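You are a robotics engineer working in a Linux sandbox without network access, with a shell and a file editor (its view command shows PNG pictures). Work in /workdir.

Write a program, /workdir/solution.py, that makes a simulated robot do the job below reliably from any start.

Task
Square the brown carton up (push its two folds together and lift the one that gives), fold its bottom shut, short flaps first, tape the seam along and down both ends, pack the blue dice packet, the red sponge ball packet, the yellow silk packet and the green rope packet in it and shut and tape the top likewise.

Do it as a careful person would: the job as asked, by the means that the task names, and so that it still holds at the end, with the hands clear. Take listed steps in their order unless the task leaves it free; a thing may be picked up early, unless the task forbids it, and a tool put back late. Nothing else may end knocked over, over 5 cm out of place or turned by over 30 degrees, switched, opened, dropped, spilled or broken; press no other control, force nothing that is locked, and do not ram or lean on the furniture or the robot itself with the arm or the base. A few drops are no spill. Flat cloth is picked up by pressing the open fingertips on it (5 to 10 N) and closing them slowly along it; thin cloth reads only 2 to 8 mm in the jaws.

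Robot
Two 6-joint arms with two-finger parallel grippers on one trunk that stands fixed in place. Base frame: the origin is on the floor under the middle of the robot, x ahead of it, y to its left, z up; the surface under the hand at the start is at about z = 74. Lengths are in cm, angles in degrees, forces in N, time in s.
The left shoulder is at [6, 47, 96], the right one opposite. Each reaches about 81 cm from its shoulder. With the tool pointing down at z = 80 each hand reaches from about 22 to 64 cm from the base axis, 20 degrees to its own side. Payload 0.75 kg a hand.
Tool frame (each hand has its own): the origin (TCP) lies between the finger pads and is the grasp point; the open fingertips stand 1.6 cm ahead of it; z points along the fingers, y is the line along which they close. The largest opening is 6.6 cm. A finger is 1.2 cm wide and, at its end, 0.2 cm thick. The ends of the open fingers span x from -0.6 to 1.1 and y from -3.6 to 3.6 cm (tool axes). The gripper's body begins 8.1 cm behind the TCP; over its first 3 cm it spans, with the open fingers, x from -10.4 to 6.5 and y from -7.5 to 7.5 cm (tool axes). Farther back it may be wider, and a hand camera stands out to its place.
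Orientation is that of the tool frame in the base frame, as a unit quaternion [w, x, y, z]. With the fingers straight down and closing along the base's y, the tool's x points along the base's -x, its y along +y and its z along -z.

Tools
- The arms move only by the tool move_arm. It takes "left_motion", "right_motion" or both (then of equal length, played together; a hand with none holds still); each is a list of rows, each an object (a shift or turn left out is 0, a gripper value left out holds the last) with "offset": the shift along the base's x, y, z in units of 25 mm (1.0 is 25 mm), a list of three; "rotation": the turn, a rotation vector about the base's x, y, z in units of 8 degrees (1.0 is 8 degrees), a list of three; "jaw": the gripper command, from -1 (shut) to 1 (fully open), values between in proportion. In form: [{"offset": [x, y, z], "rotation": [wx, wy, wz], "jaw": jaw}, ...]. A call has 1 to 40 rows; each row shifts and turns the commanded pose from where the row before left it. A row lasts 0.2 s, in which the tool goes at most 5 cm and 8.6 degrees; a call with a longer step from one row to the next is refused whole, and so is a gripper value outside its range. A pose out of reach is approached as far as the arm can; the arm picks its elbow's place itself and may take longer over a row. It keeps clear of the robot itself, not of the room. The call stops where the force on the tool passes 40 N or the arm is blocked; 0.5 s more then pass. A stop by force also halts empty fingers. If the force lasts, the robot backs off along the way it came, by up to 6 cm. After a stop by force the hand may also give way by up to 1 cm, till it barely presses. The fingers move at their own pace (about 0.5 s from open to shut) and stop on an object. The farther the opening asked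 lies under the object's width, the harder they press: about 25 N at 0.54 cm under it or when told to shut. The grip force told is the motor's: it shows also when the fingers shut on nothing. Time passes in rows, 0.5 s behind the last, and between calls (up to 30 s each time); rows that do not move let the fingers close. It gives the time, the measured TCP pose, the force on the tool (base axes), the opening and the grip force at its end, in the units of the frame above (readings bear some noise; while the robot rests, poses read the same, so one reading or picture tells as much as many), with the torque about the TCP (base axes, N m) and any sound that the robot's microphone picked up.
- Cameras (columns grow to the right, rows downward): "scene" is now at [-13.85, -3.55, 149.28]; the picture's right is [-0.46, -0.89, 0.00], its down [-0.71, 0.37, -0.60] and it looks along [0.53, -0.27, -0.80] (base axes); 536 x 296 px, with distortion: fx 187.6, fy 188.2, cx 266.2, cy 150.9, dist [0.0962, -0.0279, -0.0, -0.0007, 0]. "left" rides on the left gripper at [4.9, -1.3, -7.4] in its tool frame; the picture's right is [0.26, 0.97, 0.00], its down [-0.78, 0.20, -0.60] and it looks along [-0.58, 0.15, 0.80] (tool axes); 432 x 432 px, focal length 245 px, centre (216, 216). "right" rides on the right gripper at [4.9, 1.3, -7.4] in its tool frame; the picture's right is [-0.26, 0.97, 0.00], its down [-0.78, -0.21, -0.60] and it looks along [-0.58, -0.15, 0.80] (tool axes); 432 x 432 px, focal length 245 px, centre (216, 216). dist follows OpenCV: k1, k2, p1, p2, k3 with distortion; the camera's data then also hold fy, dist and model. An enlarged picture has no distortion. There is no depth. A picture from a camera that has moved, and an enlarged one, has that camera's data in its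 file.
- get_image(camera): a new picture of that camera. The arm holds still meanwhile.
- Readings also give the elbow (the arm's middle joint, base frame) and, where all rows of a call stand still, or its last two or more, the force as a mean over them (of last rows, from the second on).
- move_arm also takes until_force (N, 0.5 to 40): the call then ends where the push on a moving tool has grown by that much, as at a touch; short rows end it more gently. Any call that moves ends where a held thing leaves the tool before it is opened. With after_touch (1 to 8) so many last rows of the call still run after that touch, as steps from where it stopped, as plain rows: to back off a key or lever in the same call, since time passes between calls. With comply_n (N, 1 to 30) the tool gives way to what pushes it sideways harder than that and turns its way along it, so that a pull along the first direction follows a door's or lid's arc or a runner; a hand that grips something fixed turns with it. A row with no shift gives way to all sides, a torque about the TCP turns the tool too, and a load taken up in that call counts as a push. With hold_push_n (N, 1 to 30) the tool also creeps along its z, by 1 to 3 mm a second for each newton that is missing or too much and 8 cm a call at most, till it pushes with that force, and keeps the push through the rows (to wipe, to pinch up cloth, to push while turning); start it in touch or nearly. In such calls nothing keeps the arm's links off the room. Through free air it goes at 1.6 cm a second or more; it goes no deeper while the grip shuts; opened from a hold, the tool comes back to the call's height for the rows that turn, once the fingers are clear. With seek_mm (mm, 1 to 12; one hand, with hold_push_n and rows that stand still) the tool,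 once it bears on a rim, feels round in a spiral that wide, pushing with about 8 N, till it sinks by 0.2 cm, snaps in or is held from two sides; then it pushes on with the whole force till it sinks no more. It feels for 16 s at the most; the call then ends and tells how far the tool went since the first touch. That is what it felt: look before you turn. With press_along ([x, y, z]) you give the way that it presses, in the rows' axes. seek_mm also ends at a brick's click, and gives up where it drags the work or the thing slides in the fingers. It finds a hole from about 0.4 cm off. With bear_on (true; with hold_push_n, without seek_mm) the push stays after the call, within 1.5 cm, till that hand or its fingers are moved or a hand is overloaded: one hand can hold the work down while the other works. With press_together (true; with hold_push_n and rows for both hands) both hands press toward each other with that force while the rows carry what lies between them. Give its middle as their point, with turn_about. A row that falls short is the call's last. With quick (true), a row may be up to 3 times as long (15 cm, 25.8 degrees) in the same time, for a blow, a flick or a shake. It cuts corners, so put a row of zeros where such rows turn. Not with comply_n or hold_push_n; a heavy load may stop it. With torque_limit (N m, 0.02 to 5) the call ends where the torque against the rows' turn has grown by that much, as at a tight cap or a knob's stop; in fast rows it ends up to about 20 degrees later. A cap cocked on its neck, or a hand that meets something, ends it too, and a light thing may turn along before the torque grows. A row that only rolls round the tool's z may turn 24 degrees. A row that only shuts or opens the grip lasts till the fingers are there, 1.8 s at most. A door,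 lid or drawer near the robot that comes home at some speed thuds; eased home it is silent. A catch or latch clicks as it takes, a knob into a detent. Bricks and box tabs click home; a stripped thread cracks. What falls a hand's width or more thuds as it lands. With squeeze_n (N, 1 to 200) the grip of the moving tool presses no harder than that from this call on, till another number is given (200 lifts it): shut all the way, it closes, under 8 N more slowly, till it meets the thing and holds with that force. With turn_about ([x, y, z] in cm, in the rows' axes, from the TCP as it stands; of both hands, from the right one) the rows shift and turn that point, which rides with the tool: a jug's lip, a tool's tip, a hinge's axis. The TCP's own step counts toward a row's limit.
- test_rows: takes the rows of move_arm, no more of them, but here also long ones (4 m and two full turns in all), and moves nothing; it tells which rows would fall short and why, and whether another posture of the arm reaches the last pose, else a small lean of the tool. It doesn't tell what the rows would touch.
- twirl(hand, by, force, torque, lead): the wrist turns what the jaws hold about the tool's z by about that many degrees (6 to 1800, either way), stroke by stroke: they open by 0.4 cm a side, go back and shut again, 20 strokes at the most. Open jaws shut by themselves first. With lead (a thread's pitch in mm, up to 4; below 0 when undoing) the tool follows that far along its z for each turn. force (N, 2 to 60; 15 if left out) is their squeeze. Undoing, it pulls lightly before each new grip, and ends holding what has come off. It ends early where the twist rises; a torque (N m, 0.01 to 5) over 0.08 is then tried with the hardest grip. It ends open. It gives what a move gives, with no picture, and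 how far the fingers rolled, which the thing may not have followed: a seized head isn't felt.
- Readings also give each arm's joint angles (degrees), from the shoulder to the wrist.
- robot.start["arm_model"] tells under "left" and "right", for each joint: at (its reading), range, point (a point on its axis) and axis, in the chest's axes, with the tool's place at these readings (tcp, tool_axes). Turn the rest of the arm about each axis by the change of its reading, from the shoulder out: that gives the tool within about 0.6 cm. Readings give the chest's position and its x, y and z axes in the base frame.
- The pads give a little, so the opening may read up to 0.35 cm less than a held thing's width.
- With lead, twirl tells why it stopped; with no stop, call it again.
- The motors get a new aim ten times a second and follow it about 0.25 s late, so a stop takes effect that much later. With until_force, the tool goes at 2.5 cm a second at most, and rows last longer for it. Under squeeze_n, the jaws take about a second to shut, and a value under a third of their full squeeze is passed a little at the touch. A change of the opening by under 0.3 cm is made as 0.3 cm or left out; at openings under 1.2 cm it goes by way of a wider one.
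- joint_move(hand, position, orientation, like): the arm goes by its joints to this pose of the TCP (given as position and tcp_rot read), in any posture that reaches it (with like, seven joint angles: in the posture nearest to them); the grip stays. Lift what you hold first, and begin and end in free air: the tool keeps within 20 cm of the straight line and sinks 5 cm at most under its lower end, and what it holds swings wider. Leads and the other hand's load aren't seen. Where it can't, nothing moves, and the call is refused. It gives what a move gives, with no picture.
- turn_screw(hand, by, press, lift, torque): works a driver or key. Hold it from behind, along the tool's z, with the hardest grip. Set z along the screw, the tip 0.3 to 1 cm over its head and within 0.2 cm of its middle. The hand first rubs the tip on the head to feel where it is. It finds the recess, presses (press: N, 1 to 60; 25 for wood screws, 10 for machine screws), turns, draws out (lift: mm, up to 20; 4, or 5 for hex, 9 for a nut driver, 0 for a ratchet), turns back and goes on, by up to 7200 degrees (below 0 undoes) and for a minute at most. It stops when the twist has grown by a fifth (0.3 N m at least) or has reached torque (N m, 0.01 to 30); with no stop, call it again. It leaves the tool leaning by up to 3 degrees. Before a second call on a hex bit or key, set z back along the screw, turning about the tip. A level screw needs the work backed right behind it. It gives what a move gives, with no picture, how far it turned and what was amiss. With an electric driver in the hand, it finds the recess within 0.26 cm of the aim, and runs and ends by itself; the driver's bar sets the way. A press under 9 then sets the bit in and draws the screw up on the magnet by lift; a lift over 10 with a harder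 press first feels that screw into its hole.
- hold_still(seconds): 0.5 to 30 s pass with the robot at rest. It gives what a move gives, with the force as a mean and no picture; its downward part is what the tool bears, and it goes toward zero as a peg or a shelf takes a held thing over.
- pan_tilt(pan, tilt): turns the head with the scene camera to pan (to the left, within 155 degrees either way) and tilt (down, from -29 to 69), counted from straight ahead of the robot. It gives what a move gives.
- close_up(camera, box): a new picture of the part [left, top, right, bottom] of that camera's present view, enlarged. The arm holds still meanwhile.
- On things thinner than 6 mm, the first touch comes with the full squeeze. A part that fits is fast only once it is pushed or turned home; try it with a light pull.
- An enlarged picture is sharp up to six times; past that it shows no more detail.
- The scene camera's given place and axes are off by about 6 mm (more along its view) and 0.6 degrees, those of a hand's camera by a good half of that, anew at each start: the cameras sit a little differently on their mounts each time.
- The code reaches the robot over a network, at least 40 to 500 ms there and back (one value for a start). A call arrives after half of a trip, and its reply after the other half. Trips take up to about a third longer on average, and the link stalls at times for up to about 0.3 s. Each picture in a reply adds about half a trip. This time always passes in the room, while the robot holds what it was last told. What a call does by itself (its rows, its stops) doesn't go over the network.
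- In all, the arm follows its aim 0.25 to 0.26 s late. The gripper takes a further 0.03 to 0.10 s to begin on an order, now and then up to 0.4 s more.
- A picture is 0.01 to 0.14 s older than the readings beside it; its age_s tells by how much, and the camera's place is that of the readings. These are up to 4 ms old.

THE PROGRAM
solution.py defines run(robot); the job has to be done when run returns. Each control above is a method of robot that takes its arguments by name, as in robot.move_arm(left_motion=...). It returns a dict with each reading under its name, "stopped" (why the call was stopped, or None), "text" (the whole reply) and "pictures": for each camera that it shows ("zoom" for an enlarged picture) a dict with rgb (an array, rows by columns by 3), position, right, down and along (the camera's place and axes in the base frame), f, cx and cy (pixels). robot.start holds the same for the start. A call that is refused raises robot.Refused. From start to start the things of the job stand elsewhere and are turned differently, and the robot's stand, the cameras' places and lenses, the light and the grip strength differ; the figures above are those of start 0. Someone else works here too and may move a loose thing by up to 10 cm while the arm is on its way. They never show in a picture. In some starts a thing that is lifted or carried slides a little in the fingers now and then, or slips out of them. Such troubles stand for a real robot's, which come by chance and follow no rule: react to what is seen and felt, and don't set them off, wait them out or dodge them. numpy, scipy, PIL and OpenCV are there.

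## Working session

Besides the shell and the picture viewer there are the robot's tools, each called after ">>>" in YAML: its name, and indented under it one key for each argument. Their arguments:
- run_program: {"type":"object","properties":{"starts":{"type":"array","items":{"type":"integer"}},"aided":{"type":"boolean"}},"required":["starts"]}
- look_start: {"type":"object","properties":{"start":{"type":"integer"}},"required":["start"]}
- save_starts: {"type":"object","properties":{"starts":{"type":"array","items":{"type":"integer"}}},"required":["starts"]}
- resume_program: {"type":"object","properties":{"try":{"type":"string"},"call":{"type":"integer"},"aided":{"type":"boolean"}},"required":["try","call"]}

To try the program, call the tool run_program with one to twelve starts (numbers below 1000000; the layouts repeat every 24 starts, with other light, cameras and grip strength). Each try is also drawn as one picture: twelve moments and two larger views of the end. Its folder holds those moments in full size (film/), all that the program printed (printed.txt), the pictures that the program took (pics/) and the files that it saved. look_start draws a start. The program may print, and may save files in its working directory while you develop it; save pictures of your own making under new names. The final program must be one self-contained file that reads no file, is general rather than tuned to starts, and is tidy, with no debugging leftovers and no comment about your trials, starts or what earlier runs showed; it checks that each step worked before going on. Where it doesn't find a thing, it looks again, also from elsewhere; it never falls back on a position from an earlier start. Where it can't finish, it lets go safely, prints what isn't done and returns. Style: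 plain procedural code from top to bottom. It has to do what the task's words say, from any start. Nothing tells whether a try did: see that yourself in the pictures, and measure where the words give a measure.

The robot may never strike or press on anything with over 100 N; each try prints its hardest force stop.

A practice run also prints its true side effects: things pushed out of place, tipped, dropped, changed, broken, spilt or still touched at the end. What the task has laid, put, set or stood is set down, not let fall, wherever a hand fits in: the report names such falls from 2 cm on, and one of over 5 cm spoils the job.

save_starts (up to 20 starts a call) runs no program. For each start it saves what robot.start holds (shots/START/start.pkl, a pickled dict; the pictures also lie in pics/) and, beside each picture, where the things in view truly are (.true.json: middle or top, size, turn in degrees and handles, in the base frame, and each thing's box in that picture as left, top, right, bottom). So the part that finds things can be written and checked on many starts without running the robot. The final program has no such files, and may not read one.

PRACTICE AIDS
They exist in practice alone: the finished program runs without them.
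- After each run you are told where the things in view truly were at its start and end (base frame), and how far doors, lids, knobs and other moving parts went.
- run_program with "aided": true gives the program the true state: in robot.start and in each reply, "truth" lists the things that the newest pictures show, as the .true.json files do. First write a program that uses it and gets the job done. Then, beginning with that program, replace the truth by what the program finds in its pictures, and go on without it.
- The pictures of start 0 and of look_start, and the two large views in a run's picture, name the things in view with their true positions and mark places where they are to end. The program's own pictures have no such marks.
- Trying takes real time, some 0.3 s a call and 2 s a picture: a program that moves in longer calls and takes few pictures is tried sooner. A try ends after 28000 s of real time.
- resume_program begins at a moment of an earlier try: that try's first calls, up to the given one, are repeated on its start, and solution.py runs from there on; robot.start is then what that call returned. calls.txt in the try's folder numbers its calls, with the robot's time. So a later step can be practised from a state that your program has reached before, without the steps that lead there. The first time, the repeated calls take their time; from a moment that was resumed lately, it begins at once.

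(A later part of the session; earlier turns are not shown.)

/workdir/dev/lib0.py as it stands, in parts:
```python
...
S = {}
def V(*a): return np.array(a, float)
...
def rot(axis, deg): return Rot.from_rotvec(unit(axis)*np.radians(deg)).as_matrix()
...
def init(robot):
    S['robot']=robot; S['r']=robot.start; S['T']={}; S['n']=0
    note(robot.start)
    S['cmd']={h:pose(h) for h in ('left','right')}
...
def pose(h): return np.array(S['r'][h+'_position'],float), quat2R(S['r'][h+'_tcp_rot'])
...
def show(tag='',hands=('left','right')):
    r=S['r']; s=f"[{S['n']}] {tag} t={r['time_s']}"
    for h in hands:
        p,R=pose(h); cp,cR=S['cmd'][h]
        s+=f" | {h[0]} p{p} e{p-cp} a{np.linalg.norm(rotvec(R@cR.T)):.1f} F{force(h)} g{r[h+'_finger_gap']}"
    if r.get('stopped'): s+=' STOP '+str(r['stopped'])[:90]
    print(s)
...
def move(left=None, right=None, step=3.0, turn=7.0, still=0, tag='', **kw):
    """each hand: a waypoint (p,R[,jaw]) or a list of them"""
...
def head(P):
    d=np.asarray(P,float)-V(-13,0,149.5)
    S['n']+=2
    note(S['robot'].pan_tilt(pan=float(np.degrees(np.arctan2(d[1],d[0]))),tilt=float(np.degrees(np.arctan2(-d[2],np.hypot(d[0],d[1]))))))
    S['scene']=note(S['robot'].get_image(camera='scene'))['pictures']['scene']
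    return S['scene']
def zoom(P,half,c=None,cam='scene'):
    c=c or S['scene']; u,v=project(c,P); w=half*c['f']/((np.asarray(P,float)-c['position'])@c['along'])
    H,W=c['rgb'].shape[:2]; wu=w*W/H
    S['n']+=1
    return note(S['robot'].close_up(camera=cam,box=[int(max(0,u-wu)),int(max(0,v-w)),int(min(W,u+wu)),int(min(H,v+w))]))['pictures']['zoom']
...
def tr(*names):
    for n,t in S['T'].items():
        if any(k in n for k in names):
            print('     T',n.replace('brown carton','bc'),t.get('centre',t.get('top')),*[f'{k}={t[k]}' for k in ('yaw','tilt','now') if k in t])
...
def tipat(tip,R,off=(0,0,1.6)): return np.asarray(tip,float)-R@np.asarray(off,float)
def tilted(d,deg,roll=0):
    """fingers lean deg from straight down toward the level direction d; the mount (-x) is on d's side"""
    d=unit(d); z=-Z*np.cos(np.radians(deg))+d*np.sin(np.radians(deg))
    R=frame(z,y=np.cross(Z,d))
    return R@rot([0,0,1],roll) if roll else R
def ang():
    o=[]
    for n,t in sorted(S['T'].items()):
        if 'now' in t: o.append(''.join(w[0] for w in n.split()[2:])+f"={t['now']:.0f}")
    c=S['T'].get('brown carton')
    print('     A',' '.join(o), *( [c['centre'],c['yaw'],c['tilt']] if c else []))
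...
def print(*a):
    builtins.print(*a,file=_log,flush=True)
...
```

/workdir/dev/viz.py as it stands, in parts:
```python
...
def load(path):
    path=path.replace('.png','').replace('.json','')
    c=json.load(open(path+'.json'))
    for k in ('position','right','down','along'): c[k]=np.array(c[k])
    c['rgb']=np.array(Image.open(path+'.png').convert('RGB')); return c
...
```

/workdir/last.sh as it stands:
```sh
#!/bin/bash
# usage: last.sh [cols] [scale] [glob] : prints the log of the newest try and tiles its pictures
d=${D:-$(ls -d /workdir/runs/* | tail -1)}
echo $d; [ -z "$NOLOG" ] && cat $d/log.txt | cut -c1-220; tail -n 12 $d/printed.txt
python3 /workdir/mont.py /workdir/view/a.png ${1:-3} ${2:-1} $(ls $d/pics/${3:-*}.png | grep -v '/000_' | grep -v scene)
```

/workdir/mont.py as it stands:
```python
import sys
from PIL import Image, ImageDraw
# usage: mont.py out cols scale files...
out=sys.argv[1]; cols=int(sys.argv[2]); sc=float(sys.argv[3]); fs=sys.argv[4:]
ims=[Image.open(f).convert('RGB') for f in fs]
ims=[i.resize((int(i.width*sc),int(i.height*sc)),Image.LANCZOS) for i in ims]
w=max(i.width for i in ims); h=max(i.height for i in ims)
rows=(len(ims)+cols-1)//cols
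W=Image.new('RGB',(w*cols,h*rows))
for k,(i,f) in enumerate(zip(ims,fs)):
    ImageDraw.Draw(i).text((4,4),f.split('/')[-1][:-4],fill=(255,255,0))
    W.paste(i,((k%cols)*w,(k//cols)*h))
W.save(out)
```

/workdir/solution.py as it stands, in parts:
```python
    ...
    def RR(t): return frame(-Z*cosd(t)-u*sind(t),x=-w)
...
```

View /workdir/runs/006_start21/film.png

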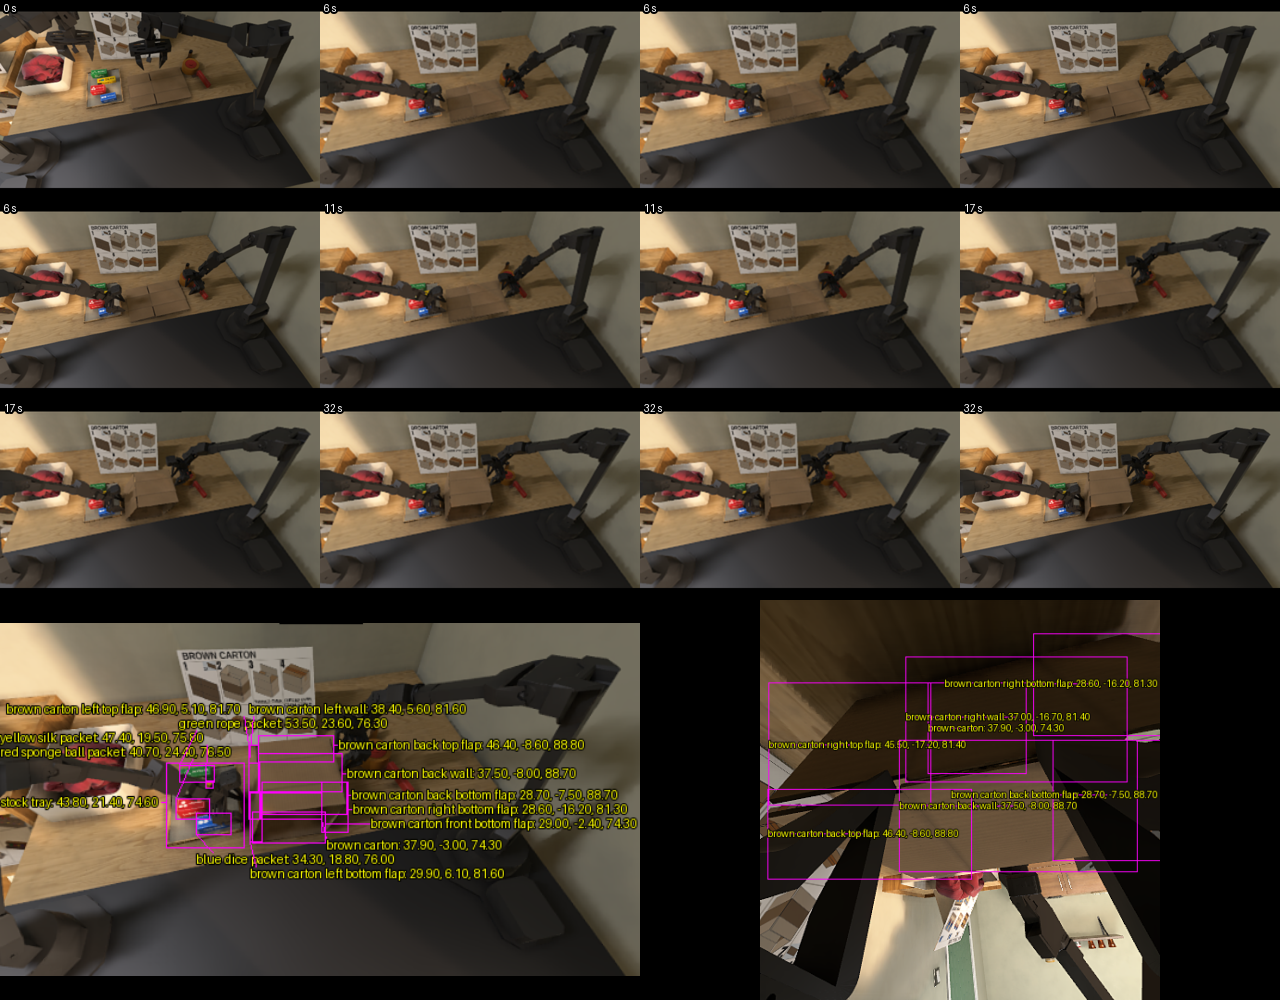

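```bash
cd /workdir; cut -c1-200 runs/006_start21/printed.txt | head -40; echo; cut -c1-200 runs/014_start21/log.txt | head -40; cat dev/e7.py; python3 - <<'E'
import json,glob
for s in range(24):
    T={t['name']:t for t in json.load(open(f'shots/{s}/pics/000_scene.true.json'))['things']}
    c=T['brown carton']; g=T.get('red tape gun',{}); tr=T.get('stock tray',{})
    print(s,c['centre'][:2],c['yaw'],T.get('brown carton left wall',{}).get('now'),'gun',g.get('centre',[0,0])[:2],g.get('yaw'),'tray',tr['centre'][:2],tr['yaw'])
E
```

```text
[1]  t=3.4 | l p[36.53  9.59 87.26] e[-0.4   0.27  0.03] a1.3 F[-8.7  5.8  2. ] g6.61 | r p[ 37.96 -32.93  87.66] e[-0.43 -0.27  0.21] a1.6 F[-7.9 -0.6 -0.2] g6.61
[2]  t=4.7 | l p[36.57  9.45 77.89] e[-0.36  0.13  0.16] a1.4 F[-1.   1.9  2.8] g6.61 | r p[ 38.   -32.61  78.67] e[-0.39  0.05  0.72] a1.5 F[-0.9 -0.2 11.1] g6.55
[6]  t=7.6 | l p[36.6   9.57 76.21] e[0. 0. 0.] a0.0 F[ 0.7  0.1 -0.1] g6.58 | r p[ 37.73 -32.66  75.93] e[0. 0. 0.] a0.0 F[-2.2 -1.3  4.5] g6.55 STOP stopped in row 3 (left hand): the force on the to
     >> stops so far: 1, the hardest at 40 N / stopped in row 3 (left hand): the force on the tool passed its limit at 40 N (the readings are from after the stop); the commanded pose is now the measur
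[9]  t=9.8 | l p[37.08  8.99 76.27] e[0. 0. 0.] a0.0 F[ 0.6 -0.3  2.5] g6.61 | r p[ 38.39 -32.01  75.94] e[0. 0. 0.] a0.0 F[-2.4  0.6  1.2] g6.58 STOP stopped in row 7 (left hand): the force on the to
     >> stops so far: 2, the hardest at 40 N / stopped in row 7 (left hand): the force on the tool passed its limit at 40 N (the readings are from after the stop); the commanded pose is now the measur
     A bbf=0 btf=0 bw=178 fbf=0 ftf=0 lbf=0 ltf=0 lw=2 [37.4, -4.2, 74.2] -88.0 0
[11] 8 t=11.0 | l p[37.09  9.01 76.27] e[0.01 0.02 0.  ] a0.3 F[-0.3 -0.1  1.1] g6.61 | r p[ 37.89 -30.47  76.24] e[-0.4  -0.75 -0.66] a1.2 F[-0.5 -2.6 -8.3] g6.61
     >> stops so far: 2, the hardest at 40 N
     A bbf=0 btf=0 bw=178 fbf=0 ftf=0 lbf=0 ltf=0 lw=2 [37.3, -3.8, 74.2] -90.0 0
[13] 16 t=12.1 | l p[37.13  9.05 76.23] e[ 0.05  0.06 -0.04] a0.3 F[-0.7  1.2  1. ] g6.58 | r p[ 38.24 -30.34  77.99] e[-0.04 -1.02 -0.82] a1.5 F[-0.4 -3.6 -8. ] g6.61
     >> stops so far: 2, the hardest at 40 N
     A bbf=0 btf=0 bw=178 fbf=0 ftf=0 lbf=0 ltf=0 lw=2 [37.1, -3.7, 74.7] -91.0 3
[15] 30 t=13.6 | l p[37.44  9.3  76.25] e[ 0.36  0.31 -0.02] a0.8 F[0.1 3.3 1.8] g6.58 | r p[ 38.45 -29.75  81.08] e[ 0.22 -1.76 -0.87] a1.8 F[-1.  -8.1 -8.1] g6.61
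     >> stops so far: 2, the hardest at 40 N
     A bbf=0 btf=0 bw=178 fbf=0 ftf=0 lbf=0 ltf=0 lw=2 [37.4, -3.4, 75.6] -91.0 8
[17] 50 t=15.2 | l p[37.91  9.79 76.22] e[ 0.83  0.8  -0.05] a1.6 F[1.3 6.8 5.7] g6.61 | r p[ 39.35 -28.56  84.47] e[ 1.23 -3.7  -1.2 ] a2.3 F[  0.  -19.1  -3.7] g6.61
     >> stops so far: 2, the hardest at 40 N
     A bbf=0 btf=0 bw=178 fbf=0 ftf=0 lbf=0 ltf=0 lw=2 rbf=-0 [38.0, -2.7, 76.6] -91.0 13
[19] 70 t=16.8 | l p[38.24 10.13 76.23] e[ 1.16  1.14 -0.04] a2.0 F[2.1 7.5 4.4] g6.61 | r p[ 39.56 -22.95  88.2 ] e[ 1.59 -2.3   0.09] a2.0 F[ -2.  -12.1   8.6] g6.61
     >> stops so far: 2, the hardest at 40 N
     A bbf=0 btf=0 bw=123 fbf=0 ftf=0 lbf=0 ltf=0 lw=57 rbf=-0 rtf=-0 rw=57 [38.1, -2.9, 74.2] -92.0 0
[21] 90 t=18.5 | l p[38.24 10.15 76.24] e[ 1.16  1.16 -0.03] a2.0 F[1.8 7.7 5.1] g6.61 | r p[ 39.67 -16.97  90.66] e[ 1.86 -1.1   1.71] a3.7 F[ 0.  -9.1 18.3] g6.53
     >> stops so far: 2, the hardest at 40 N
     A bbf=0 btf=0 bw=97 fbf=0 ftf=0 lbf=1 ltf=0 lw=83 rbf=-0 rtf=-0 rw=83 [38.1, -3.0, 74.3] -92.0 1
[23] 100 t=20.1 | l p[38.29 10.19 76.25] e[ 1.21  1.2  -0.02] a1.9 F[ 1.  -0.6  1.3] g6.61 | r p[ 39.76 -15.45  90.84] e[0. 0. 0.] a0.0 F[-0.7 -0.9  2.8] g6.61 STOP stopped in row 3 (right hand): the 
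     >> stops so far: 3, the hardest at 40 N / stopped in row 3 (right hand): the force on the tool passed its limit at 40 N (the readings are from after the stop); the commanded pose is now the measu
     A bbf=0 btf=0 bw=91 fbf=0 ftf=0 lbf=1 ltf=0 lw=89 rbf=-0 rtf=-0 rw=89 [38.1, -3.1, 74.3] -92.0 1
[25] release t=21.7 | l p[38.28 10.2  76.25] e[ 1.2   1.21 -0.02] a1.9 F[ 1.6 -0.2  0.2] g6.61 | r p[ 39.08 -19.85  89.9 ] e[ 1.15 -0.41  0.66] a2.4 F[8.6 0.1 6.8] g6.55
     >> stops so far: 3, the hardest at 40 N
     A bbf=0 btf=0 bw=109 fbf=1 ftf=0 lbf=1 ltf=0 lw=71 rbf=-0 rtf=-0 rw=71 [38.0, -3.0, 74.3] -93.0 1
     A bbf=0 btf=0 bw=110 fbf=1 ftf=0 lbf=1 ltf=0 lw=70 rbf=-0 rtf=-0 rw=70 [37.9, -3.0, 74.3] -93.0 0

[1]  t=3.5 | l p[36.5  9.2 87.4] e[-0.4  0.2  0.1] a1.5 F[-5.6  4.9  3.2] g6.61 | r p[ 37.1 -29.3  89.4] e[-0.1 -0.1  0.5] a0.8 F[1.2 0.9 3.9] g6.61
[2]  t=4.9 | l p[36.7  9.1 77.6] e[-0.3  0.1  0.3] a1.2 F[-1.3  2.1  2.3] g6.61 | r p[ 36.9 -29.3  78.9] e[-0.4 -0.1  0.5] a1.2 F[2.3 0.2 4. ] g6.61

     A bbf=0 btf=0 bw=178 fbf=0 ftf=0 lbf=0 ltf=0 lw=2 [37.4, -4.2, 74.2] -88.0 0
[6]  t=7.9 | l p[36.5  9.3 76.2] e[0. 0. 0.] a0.0 F[-2.4  3.   1.2] g6.58 STOP stopped in row 6 (left hand): the force on the tool changed by as much as was asked; the c
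[7]  t=10.0 | r p[ 36.8 -29.3  77. ] e[0. 0. 0.] a0.0 F[-0.4  0.7  0.1] g6.55 STOP stopped in row 7 (right hand): the force on the tool changed by as much as was asked; the 
[10]  t=12.4 | l p[37.   8.1 76.5] e[0.4 0.6 0.1] a0.9 F[-7.7 10.1  8. ] g6.58 | r p[ 36.9 -27.5  77.1] e[ 0.2 -1.2 -0. ] a1.0 F[-7.9 -8.6  2.9] g6.61

     A bbf=0 btf=0 bw=178 fbf=0 ftf=0 lbf=0 ltf=0 lw=2 [37.9, -4.1, 74.2] -88.0 0
[12] 4 t=13.4 | r p[ 37.5 -27.2  77.5] e[ 0.3 -1.5 -0.2] a1.5 F[-6.4 -9.3 -0.5] g6.61

     A bbf=0 btf=0 bw=178 fbf=0 ftf=0 lbf=0 ltf=0 lw=2 [38.3, -3.9, 74.3] -88.0 1
[14] 10 t=14.7 | r p[ 37.3 -27.1  78. ] e[ 0.2 -1.6 -1. ] a2.0 F[ -1.6  -7.8 -10.1] g6.61

     A bbf=0 btf=0 bw=178 fbf=0 ftf=0 lbf=0 ltf=0 lw=2 [38.3, -3.8, 74.5] -88.0 2
[16] 20 t=16.1 | r p[ 37.5 -26.8  80.4] e[ 0.4 -1.7 -0.8] a1.9 F[ 2.6 -8.2 -7.9] g6.61

     A bbf=0 btf=0 bw=178 fbf=0 ftf=0 lbf=0 ltf=0 lw=2 [38.7, -3.5, 75.2] -88.0 5
[18] 35 t=18.0 | r p[ 37.1 -24.8  83.3] e[ 0.1 -1.1 -0.9] a1.4 F[ 0.7 -2.7 -7.4] g6.61

     A bbf=0 btf=0 bw=178 fbf=-0 ftf=0 lbf=0 ltf=0 lw=2 rbf=-0 [38.4, -3.4, 76.7] -89.0 13
[20] 50 t=19.8 | r p[ 37.  -22.2  85.5] e[-0.  -0.8 -0.9] a1.3 F[ 0.5 -1.2 -7.7] g6.61

     A bbf=0 btf=0 bw=178 fbf=-0 ftf=0 lbf=0 ltf=0 lw=2 rbf=-0 [38.0, -3.5, 77.9] -89.0 20
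[22] 65 t=21.5 | r p[ 36.8 -19.2  87. ] e[-0.1 -0.5 -0.6] a1.0 F[ 0.1 -2.1 -2.6] g6.61

     A bbf=0 btf=0 bw=178 fbf=-0 ftf=0 lbf=0 ltf=0 lw=2 rbf=-0 [37.8, -3.3, 78.8] -90.0 25
[24] 80 t=23.1 | r p[ 38.3 -18.3  87.5] e[ 1.5 -2.4 -0.1] a2.5 F[ -7.7 -19.9  10.3] g6.61

     A bbf=0 btf=0 bw=178 fbf=-0 ftf=0 lbf=0 ltf=0 lw=2 rbf=-0 [38.6, -2.7, 78.8] -88.0 25
[26] 90 t=24.4 | r p[ 39.6 -18.1  86.8] e[ 2.9 -3.8 -0.2] a4.3 F[ -7.7 -29.3  13.7] g6.61

     A bbf=0 btf=0 bw=178 fbf=-0 ftf=0 lbf=0 ltf=0 lw=2 rbf=-0 [39.3, -2.3, 78.5] -88.0 23
def run(robot):
    init(robot)
    c=S['T']['brown carton']; C=V(*c['centre']); C[2]=74
    u=rot(Z,c['yaw'])[:,0]; w=np.cross(Z,u)
    FL=C-11*u; FR=C+26*u
    def look(t=''): zoom(C+Z*7+u*5,18); print(t); ang()
    RL=tilted(u,35)
    def RR(t): return frame(-Z*cosd(t)-u*sind(t),x=-w)
    lo=V(0,3.3*np.sign(RR(25)[:,1]@u),1.6)
    pl=tipat(FL-1.3*u,RL); pr=tipat(FR+1.3*u-w*1.0,RR(25),lo)
    move(left=(pl+Z*12,RL,1),right=(pr+Z*12,RR(25),1))
    move(left=(pl+Z*2.0,RL),right=(pr+Z*1.5,RR(25)))
    head(C+7*u); look()
    move(left=(pl-Z*1,RL),step=.4,until_force=8)
    move(right=(pr-Z*1,RR(25)),step=.4,until_force=8)
    zoom(FL,6); zoom(FR,6)
    pl=pose('left')[0]; pr=pose('right')[0]
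    move(left=(pl+u*1.8+Z*.15,RL),right=(pr-u*3.0+Z*.15,RR(25)),step=.4); look()
    H=pose('left')[0]+RL[:,2]*1.6+u*22.7-w*1.0; H[2]=74
    for a,r,t in ((4,12.5,25),(10,12.5,25),(20,12.5,27),(35,12.5,30),(50,12,34),(65,11.3,38),(80,10.3,42),(90,9.5,45)):
        tip=H+r*(u*cosd(a)+Z*sind(a))
        move(right=(tipat(tip,RR(t),lo),RR(t)),step=.6,tag=str(a)); look()
0 [41.4, -26.1] -71.0 2.0 gun [48.2, -57.3] 7.0 tray [40.7, 5.8] -99.0
1 [43.5, -13.8] -91.0 2.0 gun [54.1, -47.1] 3.0 tray [49.9, 15.8] 1.0
2 [48.9, -1.5] -88.0 2.0 gun [0, 0] None tray [50.1, 24.5] -85.0Traceback (most recent call last):
  File "<stdin>", line 4, in <module>
KeyError: 'brown carton'
```

```bash
cd /workdir; cat dev/e4.py; echo ------; cat dev/e5.py; echo; cat runs/010_start21/calls.txt | tr '\n' ';'; ls runs/01[012]*/pics | tr '\n' ' '
```

```text
def run(robot):
    init(robot)
    C=V(38.1,-3,74); u=rot(Z,-92)[:,0]; w=np.cross(Z,u); H=C+11*u
    head(C+Z*7)
    def look(t=''): zoom(C+Z*7-u*2,17); print(t); ang()
    pl,RL=pose('left'); pr,RR=pose('right')
    tip=pr+RR[:,2]*1.6; d=tip-H; print(d@u,d@Z,d@w)
    a0=83
    def arc(a,depth): 
        return tipat(tip+15*(u*(np.cos(np.radians(a))-np.cos(np.radians(a0)))+Z*(np.sin(np.radians(a))-np.sin(np.radians(a0))))-depth*Z-1.0*u,RR)
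    move(right=(arc(85,1.7),RR),step=1)
    move(left=(pl-u*10+Z*14,RL),step=2); look()
    for a in (95,105,115,125,135):
        move(right=(arc(a,1.7),RR),step=.7); look(a)
    for a in (120,105,95):
        move(right=(arc(a,1.2),RR),step=.7); look(a)
    move(right=(arc(95,-4),RR),step=.7); look('free')
------
def run(robot):
    init(robot)
    g=S['T']['red tape gun']; G=V(*g['centre']); RG=rot(Z,g['yaw']); gx,gy=RG[:,0],RG[:,1]
    Hd=G+RG@V(-10.5,-1.8,0)
    R=tilted(gx,0)
    move(left=([30,35,108],DOWN), right=(Hd+Z*14,R))
    head(G+Z*10); 
    move(right=(Hd-R[:,2]*5,R))
    move(right=(Hd+R[:,2]*0.9,R),step=1)
    jaw('right',-1,6); tr('gun'); print(S['r']['right_finger_force'])
    T=G+gx*15; T[2]=74
    for a in (20,40,55):
        move(right=(T+rot(gy,a)@(Hd-T),R),step=1.5,still=2); zoom(G+Z*10,20); tr('gun')
    p=S['cmd']['right'][0]
    move(right=(p+Z*5,R),step=1,still=5); zoom(G+Z*14,20); tr('gun');pic('right')
    for a in (15,30,45):
        move(right=(p+Z*7,tilted(gx,a)),step=1,turn=3,still=5); zoom(G+Z*14,20); tr('gun');pic('right')

1 3.2 s move_arm;2 4.5 s pan_tilt;3 4.7 s get_image;4 5.9 s move_arm;5 7.7 s move_arm;6 10.1 s move_arm;7 12.4 s move_arm;8 12.5 s close_up;9 14.7 s move_arm;10 14.7 s close_up;11 16.7 s move_arm;12 16.8 s close_up;13 19.4 s move_arm;14 19.4 s close_up;15 19.5 s get_image;16 22.1 s move_arm;17 22.1 s close_up;18 22.2 s get_image;19 24.9 s move_arm;20 24.9 s close_up;21 25.0 s get_image;22 27.6 s move_arm;23 27.6 s close_up;24 27.7 s get_image;runs/010_start21/pics: 000_left.json 000_left.png 000_right.json 000_right.png 000_scene.json 000_scene.png 003_scene.json 003_scene.png 009_zoom.json 009_zoom.png 011_zoom.json 011_zoom.png 014_zoom.json 014_zoom.png 016_zoom.json 016_zoom.png 017_right.json 017_right.png 020_zoom.json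 020_zoom.png 021_right.json 021_right.png 023_zoom.json 023_zoom.png 024_right.json 024_right.png 027_zoom.json 027_zoom.png 028_right.json 028_right.png  runs/011_start21/pics: 022_scene.json 022_scene.png 024_zoom.json 024_zoom.png 026_zoom.json 026_zoom.png 029_zoom.json 029_zoom.png 031_zoom.json 031_zoom.png 033_zoom.json 033_zoom.png 036_zoom.json 036_zoom.png 038_zoom.json 038_zoom.png 040_zoom.json 040_zoom.png  runs/012_start21/pics: 023_scene.json 023_scene.png 030_zoom.json 030_zoom.png 032_zoom.json 032_zoom.png 034_zoom.json 034_zoom.png 037_zoom.json 037_zoom.png 039_zoom.json 039_zoom.png 041_zoom.json 041_zoom.png 044_zoom.json 044_zoom.png 046_zoom.json 046_zoom.png 049_zoom.json 049_zoom.png 
```

```bash
cd /workdir; cat > dev/lay.py <<'E'
import json,glob,numpy as np
def truth(s):
    T={}
    for f in glob.glob(f'/workdir/shots/{s}/pics/*.true.json'):
        for t in json.load(open(f))['things']: T[t['name']]=t
    return T
def carton(T):
    if 'brown carton' in T:
        c=T['brown carton']; return np.array(c['centre'][:2]),c['yaw']
    t=T['brown carton back wall']; a=np.array(t['axis'][:2]); u=np.array([-a[1],a[0]]); 
    return np.array(t['centre'][:2])-15*u, np.degrees(np.arctan2(u[1],u[0]))
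if __name__=='__main__':
  for s in range(24):
    T=truth(s)
    try: C,y=carton(T)
    except Exception as e: print(s,'none',list(T)); continue
    u=np.array([np.cos(np.radians(y)),np.sin(np.radians(y))]); FL=C-11*u; FR=C+26*u
    g=T.get('red tape gun',{}); tr=T.get('stock tray',{})
    pk=[t for n,t in T.items() if 'packet' in n]
    def corners(t):
        a=np.radians(t['yaw']); x=np.array([np.cos(a),np.sin(a)]); yy=np.array([-x[1],x[0]])
        return [np.array(t['centre'][:2])+i*x*t['size'][0]/2+j*yy*t['size'][1]/2 for i in(-1,1) for j in(-1,1)]
    dp=min((FL-c)@u for t in pk for c in corners(t)) if pk else -1
    print(s,'C',C.round(),round(y),'FL',FL.round(),'dL %.0f'%np.hypot(*(FL-[6,47])),'azL %.0f'%np.degrees(np.arctan2(*(FL-[6,47])[::-1])),'FR',FR.round(),'dR %.0f'%np.hypot(*(FR-[6,-47])),'pk %.0f'%dp,'gun',np.round(g.get('centre',[0,0])[:2]),g.get('yaw'),'tray',np.round(tr['centre'][:2]),tr['yaw'])
E
python3 dev/lay.py
```

```text
0 C [ 41. -26.] -71 FL [ 38. -16.] dL 70 azL -63 FR [ 50. -51.] dR 44 pk 10 gun [ 48. -57.] 7.0 tray [41.  6.] -99.0
1 C [ 44. -14.] -91 FL [44. -3.] dL 62 azL -53 FR [ 43. -40.] dR 38 pk 7 gun [ 54. -47.] 3.0 tray [50. 16.] 1.0
2 C [49. -2.] -88 FL [49.  9.] dL 57 azL -41 FR [ 50. -27.] dR 48 pk 8 gun [0 0] None tray [50. 24.] -85.0
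3 C [ 43. -12.] -89 FL [43. -1.] dL 61 azL -52 FR [ 44. -38.] dR 39 pk 8 gun [ 51. -48.] 29.0 tray [48. 16.] 102.0
4 C [ 35. -14.] -7 FL [ 24. -13.] dL 63 azL -73 FR [ 61. -18.] dR 62 pk -29 gun [ 44. -44.] 17.0 tray [48. 14.] 0.0
5 C [47. -9.] -96 FL [48.  2.] dL 62 azL -47 FR [ 45. -35.] dR 40 pk 9 gun [0 0] None tray [50. 18.] -96.0
6 C [ 45. -10.] -117 FL [50. -1.] dL 65 azL -47 FR [ 33. -34.] dR 31 pk 4 gun [ 51. -43.] 8.0 tray [44. 20.] 175.0
7 C [ 43. -17.] -90 FL [43. -6.] dL 65 azL -55 FR [ 43. -43.] dR 37 pk 9 gun [0 0] None tray [49. 10.] 89.0
8 C [ 39. -13.] -72 FL [35. -2.] dL 57 azL -59 FR [ 47. -38.] dR 42 pk 7 gun [ 48. -50.] 11.0 tray [40. 16.] -97.0Traceback (most recent call last):
  File "/workdir/dev/lay.py", line 24, in <module>
    print(s,'C',C.round(),round(y),'FL',FL.round(),'dL %.0f'%np.hypot(*(FL-[6,47])),'azL %.0f'%np.degrees(np.arctan2(*(FL-[6,47])[::-1])),'FR',FR.round(),'dR %.0f'%np.hypot(*(FR-[6,-47])),'pk %.0f'%dp,'gun',np.round(g.get('centre',[0,0])[:2]),g.get('yaw'),'tray',np.round(tr['centre'][:2]),tr['yaw'])
                                                                                                                                                                                                                                                                                ~~^^^^^^^^^^
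KeyError: 'centre'
```

```bash
cd /workdir; sed -i "s/np.round(tr\['centre'\]\[:2\]),tr\['yaw'\]/np.round(tr.get('centre',[0,0])[:2]),tr.get('yaw')/" dev/lay.py; python3 dev/lay.py | tail -n +10 | cut -c1-150
```

```text
9 C [ 48. -22.] -90 FL [ 48. -11.] dL 72 azL -54 FR [ 48. -48.] dR 42 pk 5 gun [ 56. -58.] 10.0 tray [0 0] None
10 C [ 48. -25.] -85 FL [ 47. -14.] dL 74 azL -56 FR [ 50. -51.] dR 44 pk 13 gun [0 0] None tray [56.  8.] -94.0
11 C [44. -9.] -76 FL [42.  2.] dL 58 azL -52 FR [ 51. -34.] dR 47 pk 5 gun [0 0] None tray [52. 18.] 77.0
12 C [ 52. -21.] -102 FL [ 54. -10.] dL 75 azL -50 FR [ 47. -47.] dR 41 pk 7 gun [0 0] None tray [0 0] None
13 C [ 40. -16.] -116 FL [44. -6.] dL 65 azL -54 FR [ 28. -39.] dR 24 pk 2 gun [ 48. -46.] 9.0 tray [39. 13.] 105.0
14 C [ 41. -16.] -104 FL [44. -5.] dL 64 azL -54 FR [ 35. -41.] dR 29 pk 14 gun [0 0] None tray [0 0] None
15 C [ 39. -14.] 16 FL [ 29. -17.] dL 68 azL -71 FR [64. -7.] dR 70 pk -38 gun [ 48. -48.] 16.0 tray [44. 17.] -97.0
16 C [ 46. -17.] -57 FL [40. -8.] dL 64 azL -59 FR [ 60. -39.] dR 54 pk 4 gun [ 52. -51.] 10.0 tray [44. 10.] -87.0
17 C [ 38. -18.] -62 FL [33. -8.] dL 62 azL -64 FR [ 50. -41.] dR 44 pk 3 gun [ 48. -54.] 5.0 tray [43. 10.] 102.0
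18 C [44. -9.] -97 FL [45.  2.] dL 60 azL -49 FR [ 41. -35.] dR 37 pk 9 gun [0 0] None tray [50. 21.] 102.0
19 C [ 44. -25.] -111 FL [ 48. -14.] dL 75 azL -55 FR [ 35. -49.] dR 29 pk 11 gun [ 51. -58.] 11.0 tray [37. 14.] -3.0
20 C [ 39. -12.] -90 FL [39. -1.] dL 58 azL -55 FR [ 39. -38.] dR 35 pk 7 gun [ 43. -49.] 13.0 tray [40. 14.] -90.0
21 C [37. -4.] -88 FL [37.  7.] dL 51 azL -52 FR [ 38. -30.] dR 36 pk 7 gun [ 44. -38.] 12.0 tray [44. 21.] -89.0
22 C [ 38. -12.] -90 FL [38. -1.] dL 58 azL -56 FR [ 38. -38.] dR 33 pk 11 gun [0 0] None tray [39. 18.] -90.0
23 C [42. -8.] -88 FL [41.  3.] dL 56 azL -51 FR [ 43. -34.] dR 39 pk 7 gun [ 49. -41.] 22.0 tray [45. 19.] -91.0
```

```bash
cd /workdir; cat > dev/e8.py <<'E'
def face(s): return V(-0.55-0.326*s,0,1.6-0.945*s)
def run(robot):
    init(robot)
    c=S['T']['brown carton']; C=V(*c['centre']); C[2]=74
    u=rot(Z,c['yaw'])[:,0]; w=np.cross(Z,u)
    FL=C-11*u; FR=C+26*u
    def look(t=''): zoom(C+Z*7+u*7,19); ang()
    RL=tilted(u,25); RR=tilted(-u,22)
    pl=tipat(FL-1.2*u+Z*.4,RL,face(0)); pr=tipat(FR+1.2*u+Z*.4,RR,face(0))
    move(left=(pl+Z*12,RL,1),right=(pr+Z*12,RR,1))
    move(left=(pl+Z*1.5,RL),right=(pr+Z*1.5,RR))
    head(C+7*u)
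    move(left=(pl-Z*1.5,RL),step=.4,until_force=8)
    move(right=(pr-Z*1.5,RR),step=.4,until_force=8)
    pl=pose('left')[0]; pr=pose('right')[0]
    print('tips',pl+RL@face(0),pr+RR@face(0))
    move(left=(pl+u*3.2+Z*.1,RL),right=(pr-u*3.2+Z*.1,RR),step=.5); look()
    for k,(h,d) in enumerate(((1.5,3.8),(3,4.4),(4.5,5),(6,5.6),(7.5,6.2),(9,7))):
        move(left=(pl+u*(d)+Z*.1,RL),right=(pr-u*d+Z*h,RR),step=.5); look()
        print('dist',np.linalg.norm(pose('left')[0]+RL@face(0)-pose('right')[0]-RR@face(0)))
        if S['T']['brown carton left wall']['now']>15: break
E
cat dev/lib0.py dev/e8.py > solution.py
```

```text
(no output)
```

>>> run_program:
  starts: [21]
  aided: true

```text
start 21: the program ran to its end; ended at 20 s after 20 calls; force stops 0; side effects: post carton left is still touched; picture: runs/015_start21/film.png
truly, at the start (base frame, cm): brown carton middle [37.4, -4.2, 74.2], turned -88.0 degrees; blue dice packet middle [34.2, 18.6, 76.0], turned -86.0 degrees; brown carton inside top [33.0, -4.3, 81.8], turned -88.0 degrees; red sponge ball packet middle [40.6, 24.2, 76.5], turned -91.0 degrees; yellow silk packet middle [47.3, 19.4, 75.8], turned -87.0 degrees; green rope packet middle [53.5, 23.5, 76.3], turned -92.0 degrees; brown carton left bottom flap middle [28.8, -1.0, 74.8], turned to 0.0 degrees (shut 90.0, open 0.0); brown carton front bottom flap middle [28.5, -4.5, 74.2], turned to 0.0 degrees (shut 90.0, open 0.0); stock tray middle [43.7, 21.3, 74.6], turned -89.0 degrees; brown carton left wall middle [37.3, -0.7, 74.8], turned to 2.0 degrees (shut 90.0, open 0.0); brown carton back bottom flap middle [29.1, -19.5, 75.1], turned to 0.0 degrees (shut 90.0, open 0.0); brown carton back wall middle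 [38.0, -19.2, 75.1], turned to 178.0 degrees (shut 90.0, open 0.0); brown carton left top flap middle [45.8, -0.4, 74.8], turned to 0.0 degrees (shut 90.0, open 0.0); brown carton front top flap middle [46.3, -3.9, 74.2], turned to 0.0 degrees (shut 90.0, open 0.0); brown carton back top flap middle [46.8, -18.8, 75.1], turned to 0.0 degrees (shut 90.0, open 0.0); red tape gun middle [44.3, -37.6, 76.9], turned 12.0 degrees
truly, at the end (base frame, cm): brown carton middle [38.9, -8.4, 74.2], turned -85.0 degrees; blue dice packet middle [34.2, 18.6, 76.0], turned -86.0 degrees; brown carton inside top [34.4, -8.7, 81.8], turned -85.0 degrees; red sponge ball packet middle [40.6, 24.2, 76.5], turned -91.0 degrees; yellow silk packet middle [47.3, 19.4, 75.8], turned -87.0 degrees; green rope packet middle [53.5, 23.5, 76.3], turned -92.0 degrees; brown carton left wall middle [38.6, -4.9, 74.8], turned to 2.0 degrees (shut 90.0, open 0.0); brown carton left bottom flap middle [30.1, -5.6, 74.8], turned to 0.0 degrees (shut 90.0, open 0.0); brown carton back wall middle [40.1, -23.3, 75.1], turned to 178.0 degrees (shut 90.0, open 0.0); brown carton left top flap middle [47.0, -4.2, 74.8], turned to 0.0 degrees (shut 90.0, open 0.0); brown carton back bottom flap middle [31.2, -24.0, 75.1], turned to 0.0 degrees (shut 90.0, open 0.0); brown carton front bottom flap middle [30.0, -9.1, 74.2], turned to 0.0 degrees (shut 90.0, open 0.0); brown carton front top flap middle [47.7, -7.7, 74.2], turned to 0.0 degrees (shut 90.0, open 0.0); brown carton back top flap middle [48.9, -22.6, 75.1], turned to 0.0 degrees (shut 90.0, open 0.0); red tape gun middle [45.3, -39.7, 76.9], turned 1.0 degrees; stock tray middle [43.7, 21.3, 74.6], turned -89.0 degrees
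truly, parts that move: brown carton left bottom flap turns from 90 (shut) to 0 (open) degrees: 0 at the start, 0 to 0 on the way, 0 at the end; brown carton front bottom flap turns from 90 (shut) to 0 (open) degrees: 0 at the start, 0 to 0 on the way, 0 at the end; brown carton left wall turns from 90 (shut) to 0 (open) degrees: 2 at the start, 2 to 2 on the way, 2 at the end; brown carton back bottom flap turns from 90 (shut) to 0 (open) degrees: 0 at the start, 0 to 0 on the way, 0 at the end; brown carton back wall turns from 90 (shut) to 0 (open) degrees: 178 at the start, 178 to 178 on the way, 178 at the end; brown carton left top flap turns from 90 (shut) to 0 (open) degrees: 0 at the start, 0 to 0 on the way, 0 at the end; brown carton front top flap turns from 90 (shut) to 0 (open) degrees: 0 at the start, 0 to 0 on the way, 0 at the end; brown carton back top flap turns from 90 (shut) to 0 (open) degrees: 0 at the start, 0 to 0 on the way, 0 at the end
```

```bash
cd /workdir; ./last.sh 3 1
```

```text
/workdir/runs/015_start21
[1]  t=3.4 | l p[36.5  9.6 87.7] e[-0.4  0.4  0. ] a1.4 F[-7.9  7.4  1.9] g6.61 | r p[ 38.2 -32.6  88. ] e[-0.1 -0.1  0.4] a1.5 F[-2.6  0.1  1.1] g6.61
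[2]  t=4.8 | l p[36.7  9.3 77.5] e[-0.2  0.1  0.4] a1.0 F[ 2.  -1.   2.8] g6.61 | r p[ 38.  -32.4  77.9] e[-0.4  0.1  0.7] a1.5 F[0.3 0.3 8.6] g6.55
[5]  t=7.6 | l p[36.6  9.4 76.2] e[0. 0. 0.] a0.0 F[-2.4  2.6  0.7] g6.61 STOP stopped in row 5 (left hand): the force on the tool changed by as much as was asked; the c
[6]  t=8.8 | r p[ 37.8 -32.2  77.6] e[0. 0. 0.] a0.0 F[-1.9  0.6 -2.7] g6.61 STOP stopped in row 3 (right hand): the force on the tool changed by as much as was asked; the 
tips [36.6  8.3 75. ] [ 37.8 -31.1  76.3]
[7]  t=10.7 | l p[37.   6.6 76.6] e[0.3 0.3 0.3] a0.7 F[-7.8  9.1  6.7] g6.61 | r p[ 37.4 -29.5  77.5] e[-0.3 -0.4 -0.2] a0.7 F[ 3.2 -0.3 -4.1] g6.61
     A bbf=0 btf=0 bw=178 fbf=0 ftf=0 lbf=0 ltf=0 lw=2 [37.6, -5.3, 74.2] -88.0 0
[9]  t=12.4 | l p[37.   6.  76.6] e[0.3 0.3 0.3] a0.6 F[-8.3 10.8  6.7] g6.61 | r p[ 37.6 -28.9  78.6] e[-0.1 -0.4 -0.5] a1.0 F[-0.1 -0.1 -7.4] g6.61
     A bbf=0 btf=0 bw=178 fbf=0 ftf=0 lbf=0 ltf=0 lw=2 [37.8, -5.7, 74.2] -88.0 0
dist 32.618418624605816
[11]  t=13.8 | l p[37.1  5.4 76.6] e[0.4 0.4 0.3] a0.6 F[-8.1 10.8  6.2] g6.61 | r p[ 37.4 -28.2  80.1] e[-0.2 -0.4 -0.5] a0.9 F[-0.2  0.8 -8.3] g6.61
     A bbf=0 btf=0 bw=178 fbf=0 ftf=0 lbf=0 ltf=0 lw=2 [38.0, -6.2, 74.2] -87.0 0
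dist 31.572823922276616
[13]  t=15.3 | l p[37.4  4.8 76.7] e[0.6 0.3 0.4] a1.0 F[-8.1 11.4  8.4] g6.61 | r p[ 37.4 -27.6  81.6] e[-0.3 -0.3 -0.5] a0.9 F[-0.5 -0.7 -9.1] g6.61
     A bbf=0 btf=0 bw=178 fbf=0 ftf=0 lbf=0 ltf=0 lw=2 [38.3, -6.7, 74.2] -86.0 0
dist 30.454388658392116
[15]  t=16.7 | l p[37.5  4.3 76.7] e[0.7 0.4 0.4] a1.1 F[-8.8 11.8  6.3] g6.58 | r p[ 37.5 -27.   83. ] e[-0.2 -0.3 -0.6] a0.9 F[ 1.   1.2 -7.5] g6.61
     A bbf=0 btf=0 bw=178 fbf=0 ftf=0 lbf=0 ltf=0 lw=2 [38.5, -7.2, 74.2] -86.0 0
dist 29.63216554395053
[17]  t=18.2 | l p[37.6  3.8 76.7] e[0.8 0.5 0.4] a1.1 F[-7.9 11.9  7.6] g6.61 | r p[ 37.6 -26.4  84.6] e[-0.  -0.3 -0.5] a1.0 F[ 0.1 -0.2 -8.1] g6.61
     A bbf=0 btf=0 bw=178 fbf=0 ftf=0 lbf=0 ltf=0 lw=2 [38.6, -7.7, 74.2] -86.0 0
dist 28.933083832074747
[19]  t=19.8 | l p[37.7  3.  76.7] e[0.9 0.5 0.4] a1.0 F[-8.4 11.9  8.1] g6.61 | r p[ 37.5 -25.6  86.1] e[-0.1 -0.4 -0.5] a1.1 F[ 0.9  0.3 -6.8] g6.61
     A bbf=0 btf=0 bw=178 fbf=0 ftf=0 lbf=0 ltf=0 lw=2 [38.9, -8.4, 74.2] -85.0 0
dist 27.95343835498656
```

```bash
cd /workdir; cat >> dev/lib0.py <<'E'
def face(s): return V(-0.55-0.326*s,0,1.6-0.945*s)
def touch(h,goal,n=14,step=.4):
    last=None
    for k in range(4):
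        r=move(**{h:(goal,None)},step=step,until_force=n,tag='touch')
        p=pose(h)[0]
        if not r['stopped']: return False
        if last is not None and np.linalg.norm(p-last)<.15: return True
        last=p
    return True
E
sed -i "s/    if r.get('stopped'): s+=' STOP '+str(r\['stopped'\])\[:90\]/    if r.get('stopped'): s+=' STOP '+str(r['stopped'])[11:62]/" dev/lib0.py
python3 - <<'E'
s=open('/workdir/dev/e8.py').read()
s=s.replace("def face(s): return V(-0.55-0.326*s,0,1.6-0.945*s)\n","")
s=s.replace("move(left=(pl-Z*1.5,RL),step=.4,until_force=8)","touch('left',pl-Z*2)").replace("move(right=(pr-Z*1.5,RR),step=.4,until_force=8)","touch('right',pr-Z*2)")
open('/workdir/dev/e8.py','w').write(s)
E
cat dev/lib0.py dev/e8.py > solution.py
```

```text
(no output)
```

>>> run_program:
  starts: [21]
  aided: true

```text
start 21: the program ran to its end; ended at 31 s after 24 calls; force stops 5, the hardest at 40 N; side effects: post carton right is still touched; post carton left is still touched; picture: runs/016_start21/film.png
truly, at the start (base frame, cm): brown carton middle [37.4, -4.2, 74.2], turned -88.0 degrees; blue dice packet middle [34.2, 18.6, 76.0], turned -86.0 degrees; brown carton inside top [33.0, -4.3, 81.8], turned -88.0 degrees; red sponge ball packet middle [40.6, 24.2, 76.5], turned -91.0 degrees; yellow silk packet middle [47.3, 19.4, 75.8], turned -87.0 degrees; green rope packet middle [53.5, 23.5, 76.3], turned -92.0 degrees; brown carton left bottom flap middle [28.8, -1.0, 74.8], turned to 0.0 degrees (shut 90.0, open 0.0); brown carton front bottom flap middle [28.5, -4.5, 74.2], turned to 0.0 degrees (shut 90.0, open 0.0); stock tray middle [43.7, 21.3, 74.6], turned -89.0 degrees; brown carton left wall middle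 [37.3, -0.7, 74.8], turned to 2.0 degrees (shut 90.0, open 0.0); brown carton back bottom flap middle [29.1, -19.5, 75.1], turned to 0.0 degrees (shut 90.0, open 0.0); brown carton back wall middle [38.0, -19.2, 75.1], turned to 178.0 degrees (shut 90.0, open 0.0); brown carton left top flap middle [45.8, -0.4, 74.8], turned to 0.0 degrees (shut 90.0, open 0.0); brown carton front top flap middle [46.3, -3.9, 74.2], turned to 0.0 degrees (shut 90.0, open 0.0); brown carton back top flap middle [46.8, -18.8, 75.1], turned to 0.0 degrees (shut 90.0, open 0.0); red tape gun middle [44.3, -37.6, 76.9], turned 12.0 degrees
truly, at the end (base frame, cm): brown carton middle [39.1, -5.0, 76.1], turned -90.0 degrees; blue dice packet middle [34.2, 18.6, 76.0], turned -86.0 degrees; brown carton inside top [34.6, -3.7, 83.7], turned -90.0 degrees; red sponge ball packet middle [40.6, 24.2, 76.5], turned -91.0 degrees; yellow silk packet middle [47.3, 19.4, 75.8], turned -87.0 degrees; green rope packet middle [53.5, 23.5, 76.3], turned -92.0 degrees; brown carton left wall middle [39.0, -1.4, 76.1], turned to 2.0 degrees (shut 90.0, open 0.0); brown carton right wall middle [39.2, -23.2, 79.7], turned to 2.0 degrees (shut 90.0, open 0.0); brown carton left bottom flap middle [30.6, -1.5, 76.1], turned to -0.0 degrees (shut 90.0, open 0.0); brown carton back wall middle [39.2, -19.6, 79.7], turned to 178.0 degrees (shut 90.0, open 0.0); brown carton right top flap middle [47.7, -23.1, 79.7], turned to -0.0 degrees (shut 90.0, open 0.0); brown carton left top flap middle [47.5, -1.4, 76.1], turned to 0.0 degrees (shut 90.0, open 0.0); brown carton right bottom flap middle [30.7, -23.2, 79.6], turned to -0.0 degrees (shut 90.0, open 0.0); red tape gun middle [46.1, -38.1, 76.9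], turned 10.0 degrees; brown carton front bottom flap middle [30.2, -5.1, 76.1], turned to 0.2 degrees (shut 90.0, open 0.0); brown carton front top flap middle [48.0, -4.9, 76.1], turned to 0.0 degrees (shut 90.0, open 0.0)
truly, parts that move: brown carton left bottom flap turns from 90 (shut) to 0 (open) degrees: 0 at the start, 0 to 0 on the way, -0 at the end; brown carton front bottom flap turns from 90 (shut) to 0 (open) degrees: 0 at the start, 0 to 0.2 on the way, 0.2 at the end; brown carton left wall turns from 90 (shut) to 0 (open) degrees: 2 at the start, 2 to 2.1 on the way, 2 at the end; brown carton back bottom flap turns from 90 (shut) to 0 (open) degrees: 0 at the start, 0 to 0 on the way, 0 at the end; brown carton back wall turns from 90 (shut) to 0 (open) degrees: 178 at the start, 178 to 178 on the way, 178 at the end; brown carton left top flap turns from 90 (shut) to 0 (open) degrees: 0 at the start, 0 to 0 on the way, 0 at the end; brown carton front top flap turns from 90 (shut) to 0 (open) degrees: 0 at the start, 0 to 0 on the way, 0 at the end; brown carton back top flap turns from 90 (shut) to 0 (open) degrees: 0 at the start, 0 to 0 on the way, 0 at the end
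```

```bash
cd /workdir; ./last.sh 3 1
```

```text
/workdir/runs/016_start21
[1]  t=3.4 | l p[36.5  9.6 87.7] e[-0.4  0.4  0. ] a1.4 F[-7.9  7.4  1.9] g6.61 | r p[ 38.2 -32.6  88. ] e[-0.1 -0.1  0.4] a1.5 F[-2.6  0.1  1.1] g6.61
[2]  t=4.7 | l p[36.8  9.3 77.5] e[-0.2  0.1  0.4] a1.0 F[ 1.9 -0.9  2.7] g6.61 | r p[ 38.  -32.4  77.9] e[-0.4  0.1  0.7] a1.5 F[0.  0.2 8.7] g6.55
[5] touch t=7.7 | l p[36.6  9.4 76.2] e[0. 0. 0.] a0.0 F[-2.7  2.4 -1. ] g6.61 STOP row 6 (left hand): the force on the tool changed by
[6] touch t=9.0 | l p[36.6  9.4 76.2] e[0. 0. 0.] a0.0 F[-0.9 -0.6 -1.2] g6.61 STOP row 4 (left hand): the force on the tool changed by
[7] touch t=10.3 | r p[ 37.9 -32.2  77.4] e[0. 0. 0.] a0.0 F[-0.6  1.7 -4.5] g6.58 STOP row 4 (right hand): the force on the tool changed b
[8] touch t=11.8 | r p[ 37.8 -32.2  76.7] e[0. 0. 0.] a0.0 F[ 2.3  0.8 -7.2] g6.61 STOP row 5 (right hand): the force on the tool changed b
[9] touch t=13.4 | r p[ 37.9 -32.1  76.2] e[0. 0. 0.] a0.0 F[ 5.2  1.1 -6.5] g6.61 STOP row 5 (right hand): the force on the tool changed b
[10] touch t=14.9 | r p[ 38.2 -32.2  75.8] e[0. 0. 0.] a0.0 F[-0.1 -0.4  1.3] g6.55 STOP row 5 (right hand): the force on the tool changed b
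tips [36.7  8.3 75. ] [ 38.1 -31.1  74.6]
[11]  t=16.9 | l p[37.1  7.5 76.5] e[0.4 1.2 0.2] a0.9 F[-12.   20.3  15.2] g6.61 | r p[ 38.2 -30.9  75.8] e[ 0.2 -1.8 -0.1] a1.1 F[ -6.3 -12.7   4.5] g6.61
     A bbf=0 btf=0 bw=178 fbf=0 ftf=0 lbf=0 ltf=0 lw=2 [37.6, -4.3, 74.2] -89.0 0
[13]  t=18.3 | l p[37.5  7.2 76.6] e[0.8 1.5 0.3] a1.7 F[-15.   26.3  18.5] g6.61 | r p[ 38.4 -31.1  76.3] e[ 0.4 -2.7 -1. ] a1.9 F[ -0.1 -14.1 -10. ] g6.58
     A bbf=0 btf=0 bw=178 fbf=0 ftf=0 lbf=0 ltf=0 lw=2 [38.0, -4.6, 74.4] -89.0 1
dist 35.996902568613244
[15]  t=19.8 | l p[37.6  7.1 76.6] e[0. 0. 0.] a0.0 F[-0.5  0.9  1.9] g6.61 | r p[ 38.6 -31.2  77.2] e[0. 0. 0.] a0.0 F[-3.4 -1.   2.8] g6.61 STOP row 4 (left hand): the force on the tool passed its
     A bbf=0 btf=0 bw=178 fbf=0 ftf=0 lbf=0 ltf=0 lw=2 [38.1, -4.7, 74.6] -89.0 2
dist 35.9736107282921
[17]  t=22.5 | l p[38.   6.9 76.6] e[0. 0. 0.] a0.0 F[0.  0.9 2.4] g6.61 | r p[ 38.8 -31.2  78.6] e[0. 0. 0.] a0.0 F[-2.2 -1.6  2.5] g6.61 STOP row 11 (left hand): the force on the tool passed it
     A bbf=0 btf=0 bw=178 fbf=0 ftf=0 lbf=0 ltf=0 lw=2 [38.4, -4.8, 75.0] -89.0 5
dist 35.90670742870479
[19]  t=25.3 | l p[38.3  6.7 76.7] e[0. 0. 0.] a0.0 F[ 3.1 -1.8  1.4] g6.61 | r p[ 39.  -31.3  80.1] e[0. 0. 0.] a0.0 F[-2.6 -1.   2.9] g6.61 STOP row 11 (left hand): the force on the tool passed it
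     A bbf=0 btf=0 bw=178 fbf=0 ftf=0 lbf=-0 ltf=0 lw=2 [38.7, -4.9, 75.5] -90.0 7
dist 35.920098358003266
[21]  t=28.0 | l p[38.4  6.7 76.6] e[0. 0. 0.] a0.0 F[-1.5  1.5  3. ] g6.61 | r p[ 39.2 -31.2  81. ] e[0. 0. 0.] a0.0 F[ 2.4 -0.6  1.5] g6.61 STOP row 11 (left hand): the force on the tool passed it
     A bbf=0 btf=0 bw=178 fbf=0 ftf=0 lbf=-0 ltf=0 lw=2 [38.9, -5.0, 75.7] -89.0 8
dist 35.90116454768547
[23]  t=30.7 | l p[38.7  6.6 76.6] e[0. 0. 0.] a0.0 F[-0.4  1.1  3.3] g6.61 | r p[ 39.3 -31.1  82.2] e[0. 0. 0.] a0.0 F[3.  0.1 2.1] g6.61 STOP row 11 (left hand): the force on the tool passed it
     A bbf=0 btf=0 bw=178 fbf=0 ftf=0 lbf=-0 ltf=0 lw=2 rbf=-0 [39.1, -5.0, 76.1] -90.0 10
dist 35.80988221742258
```

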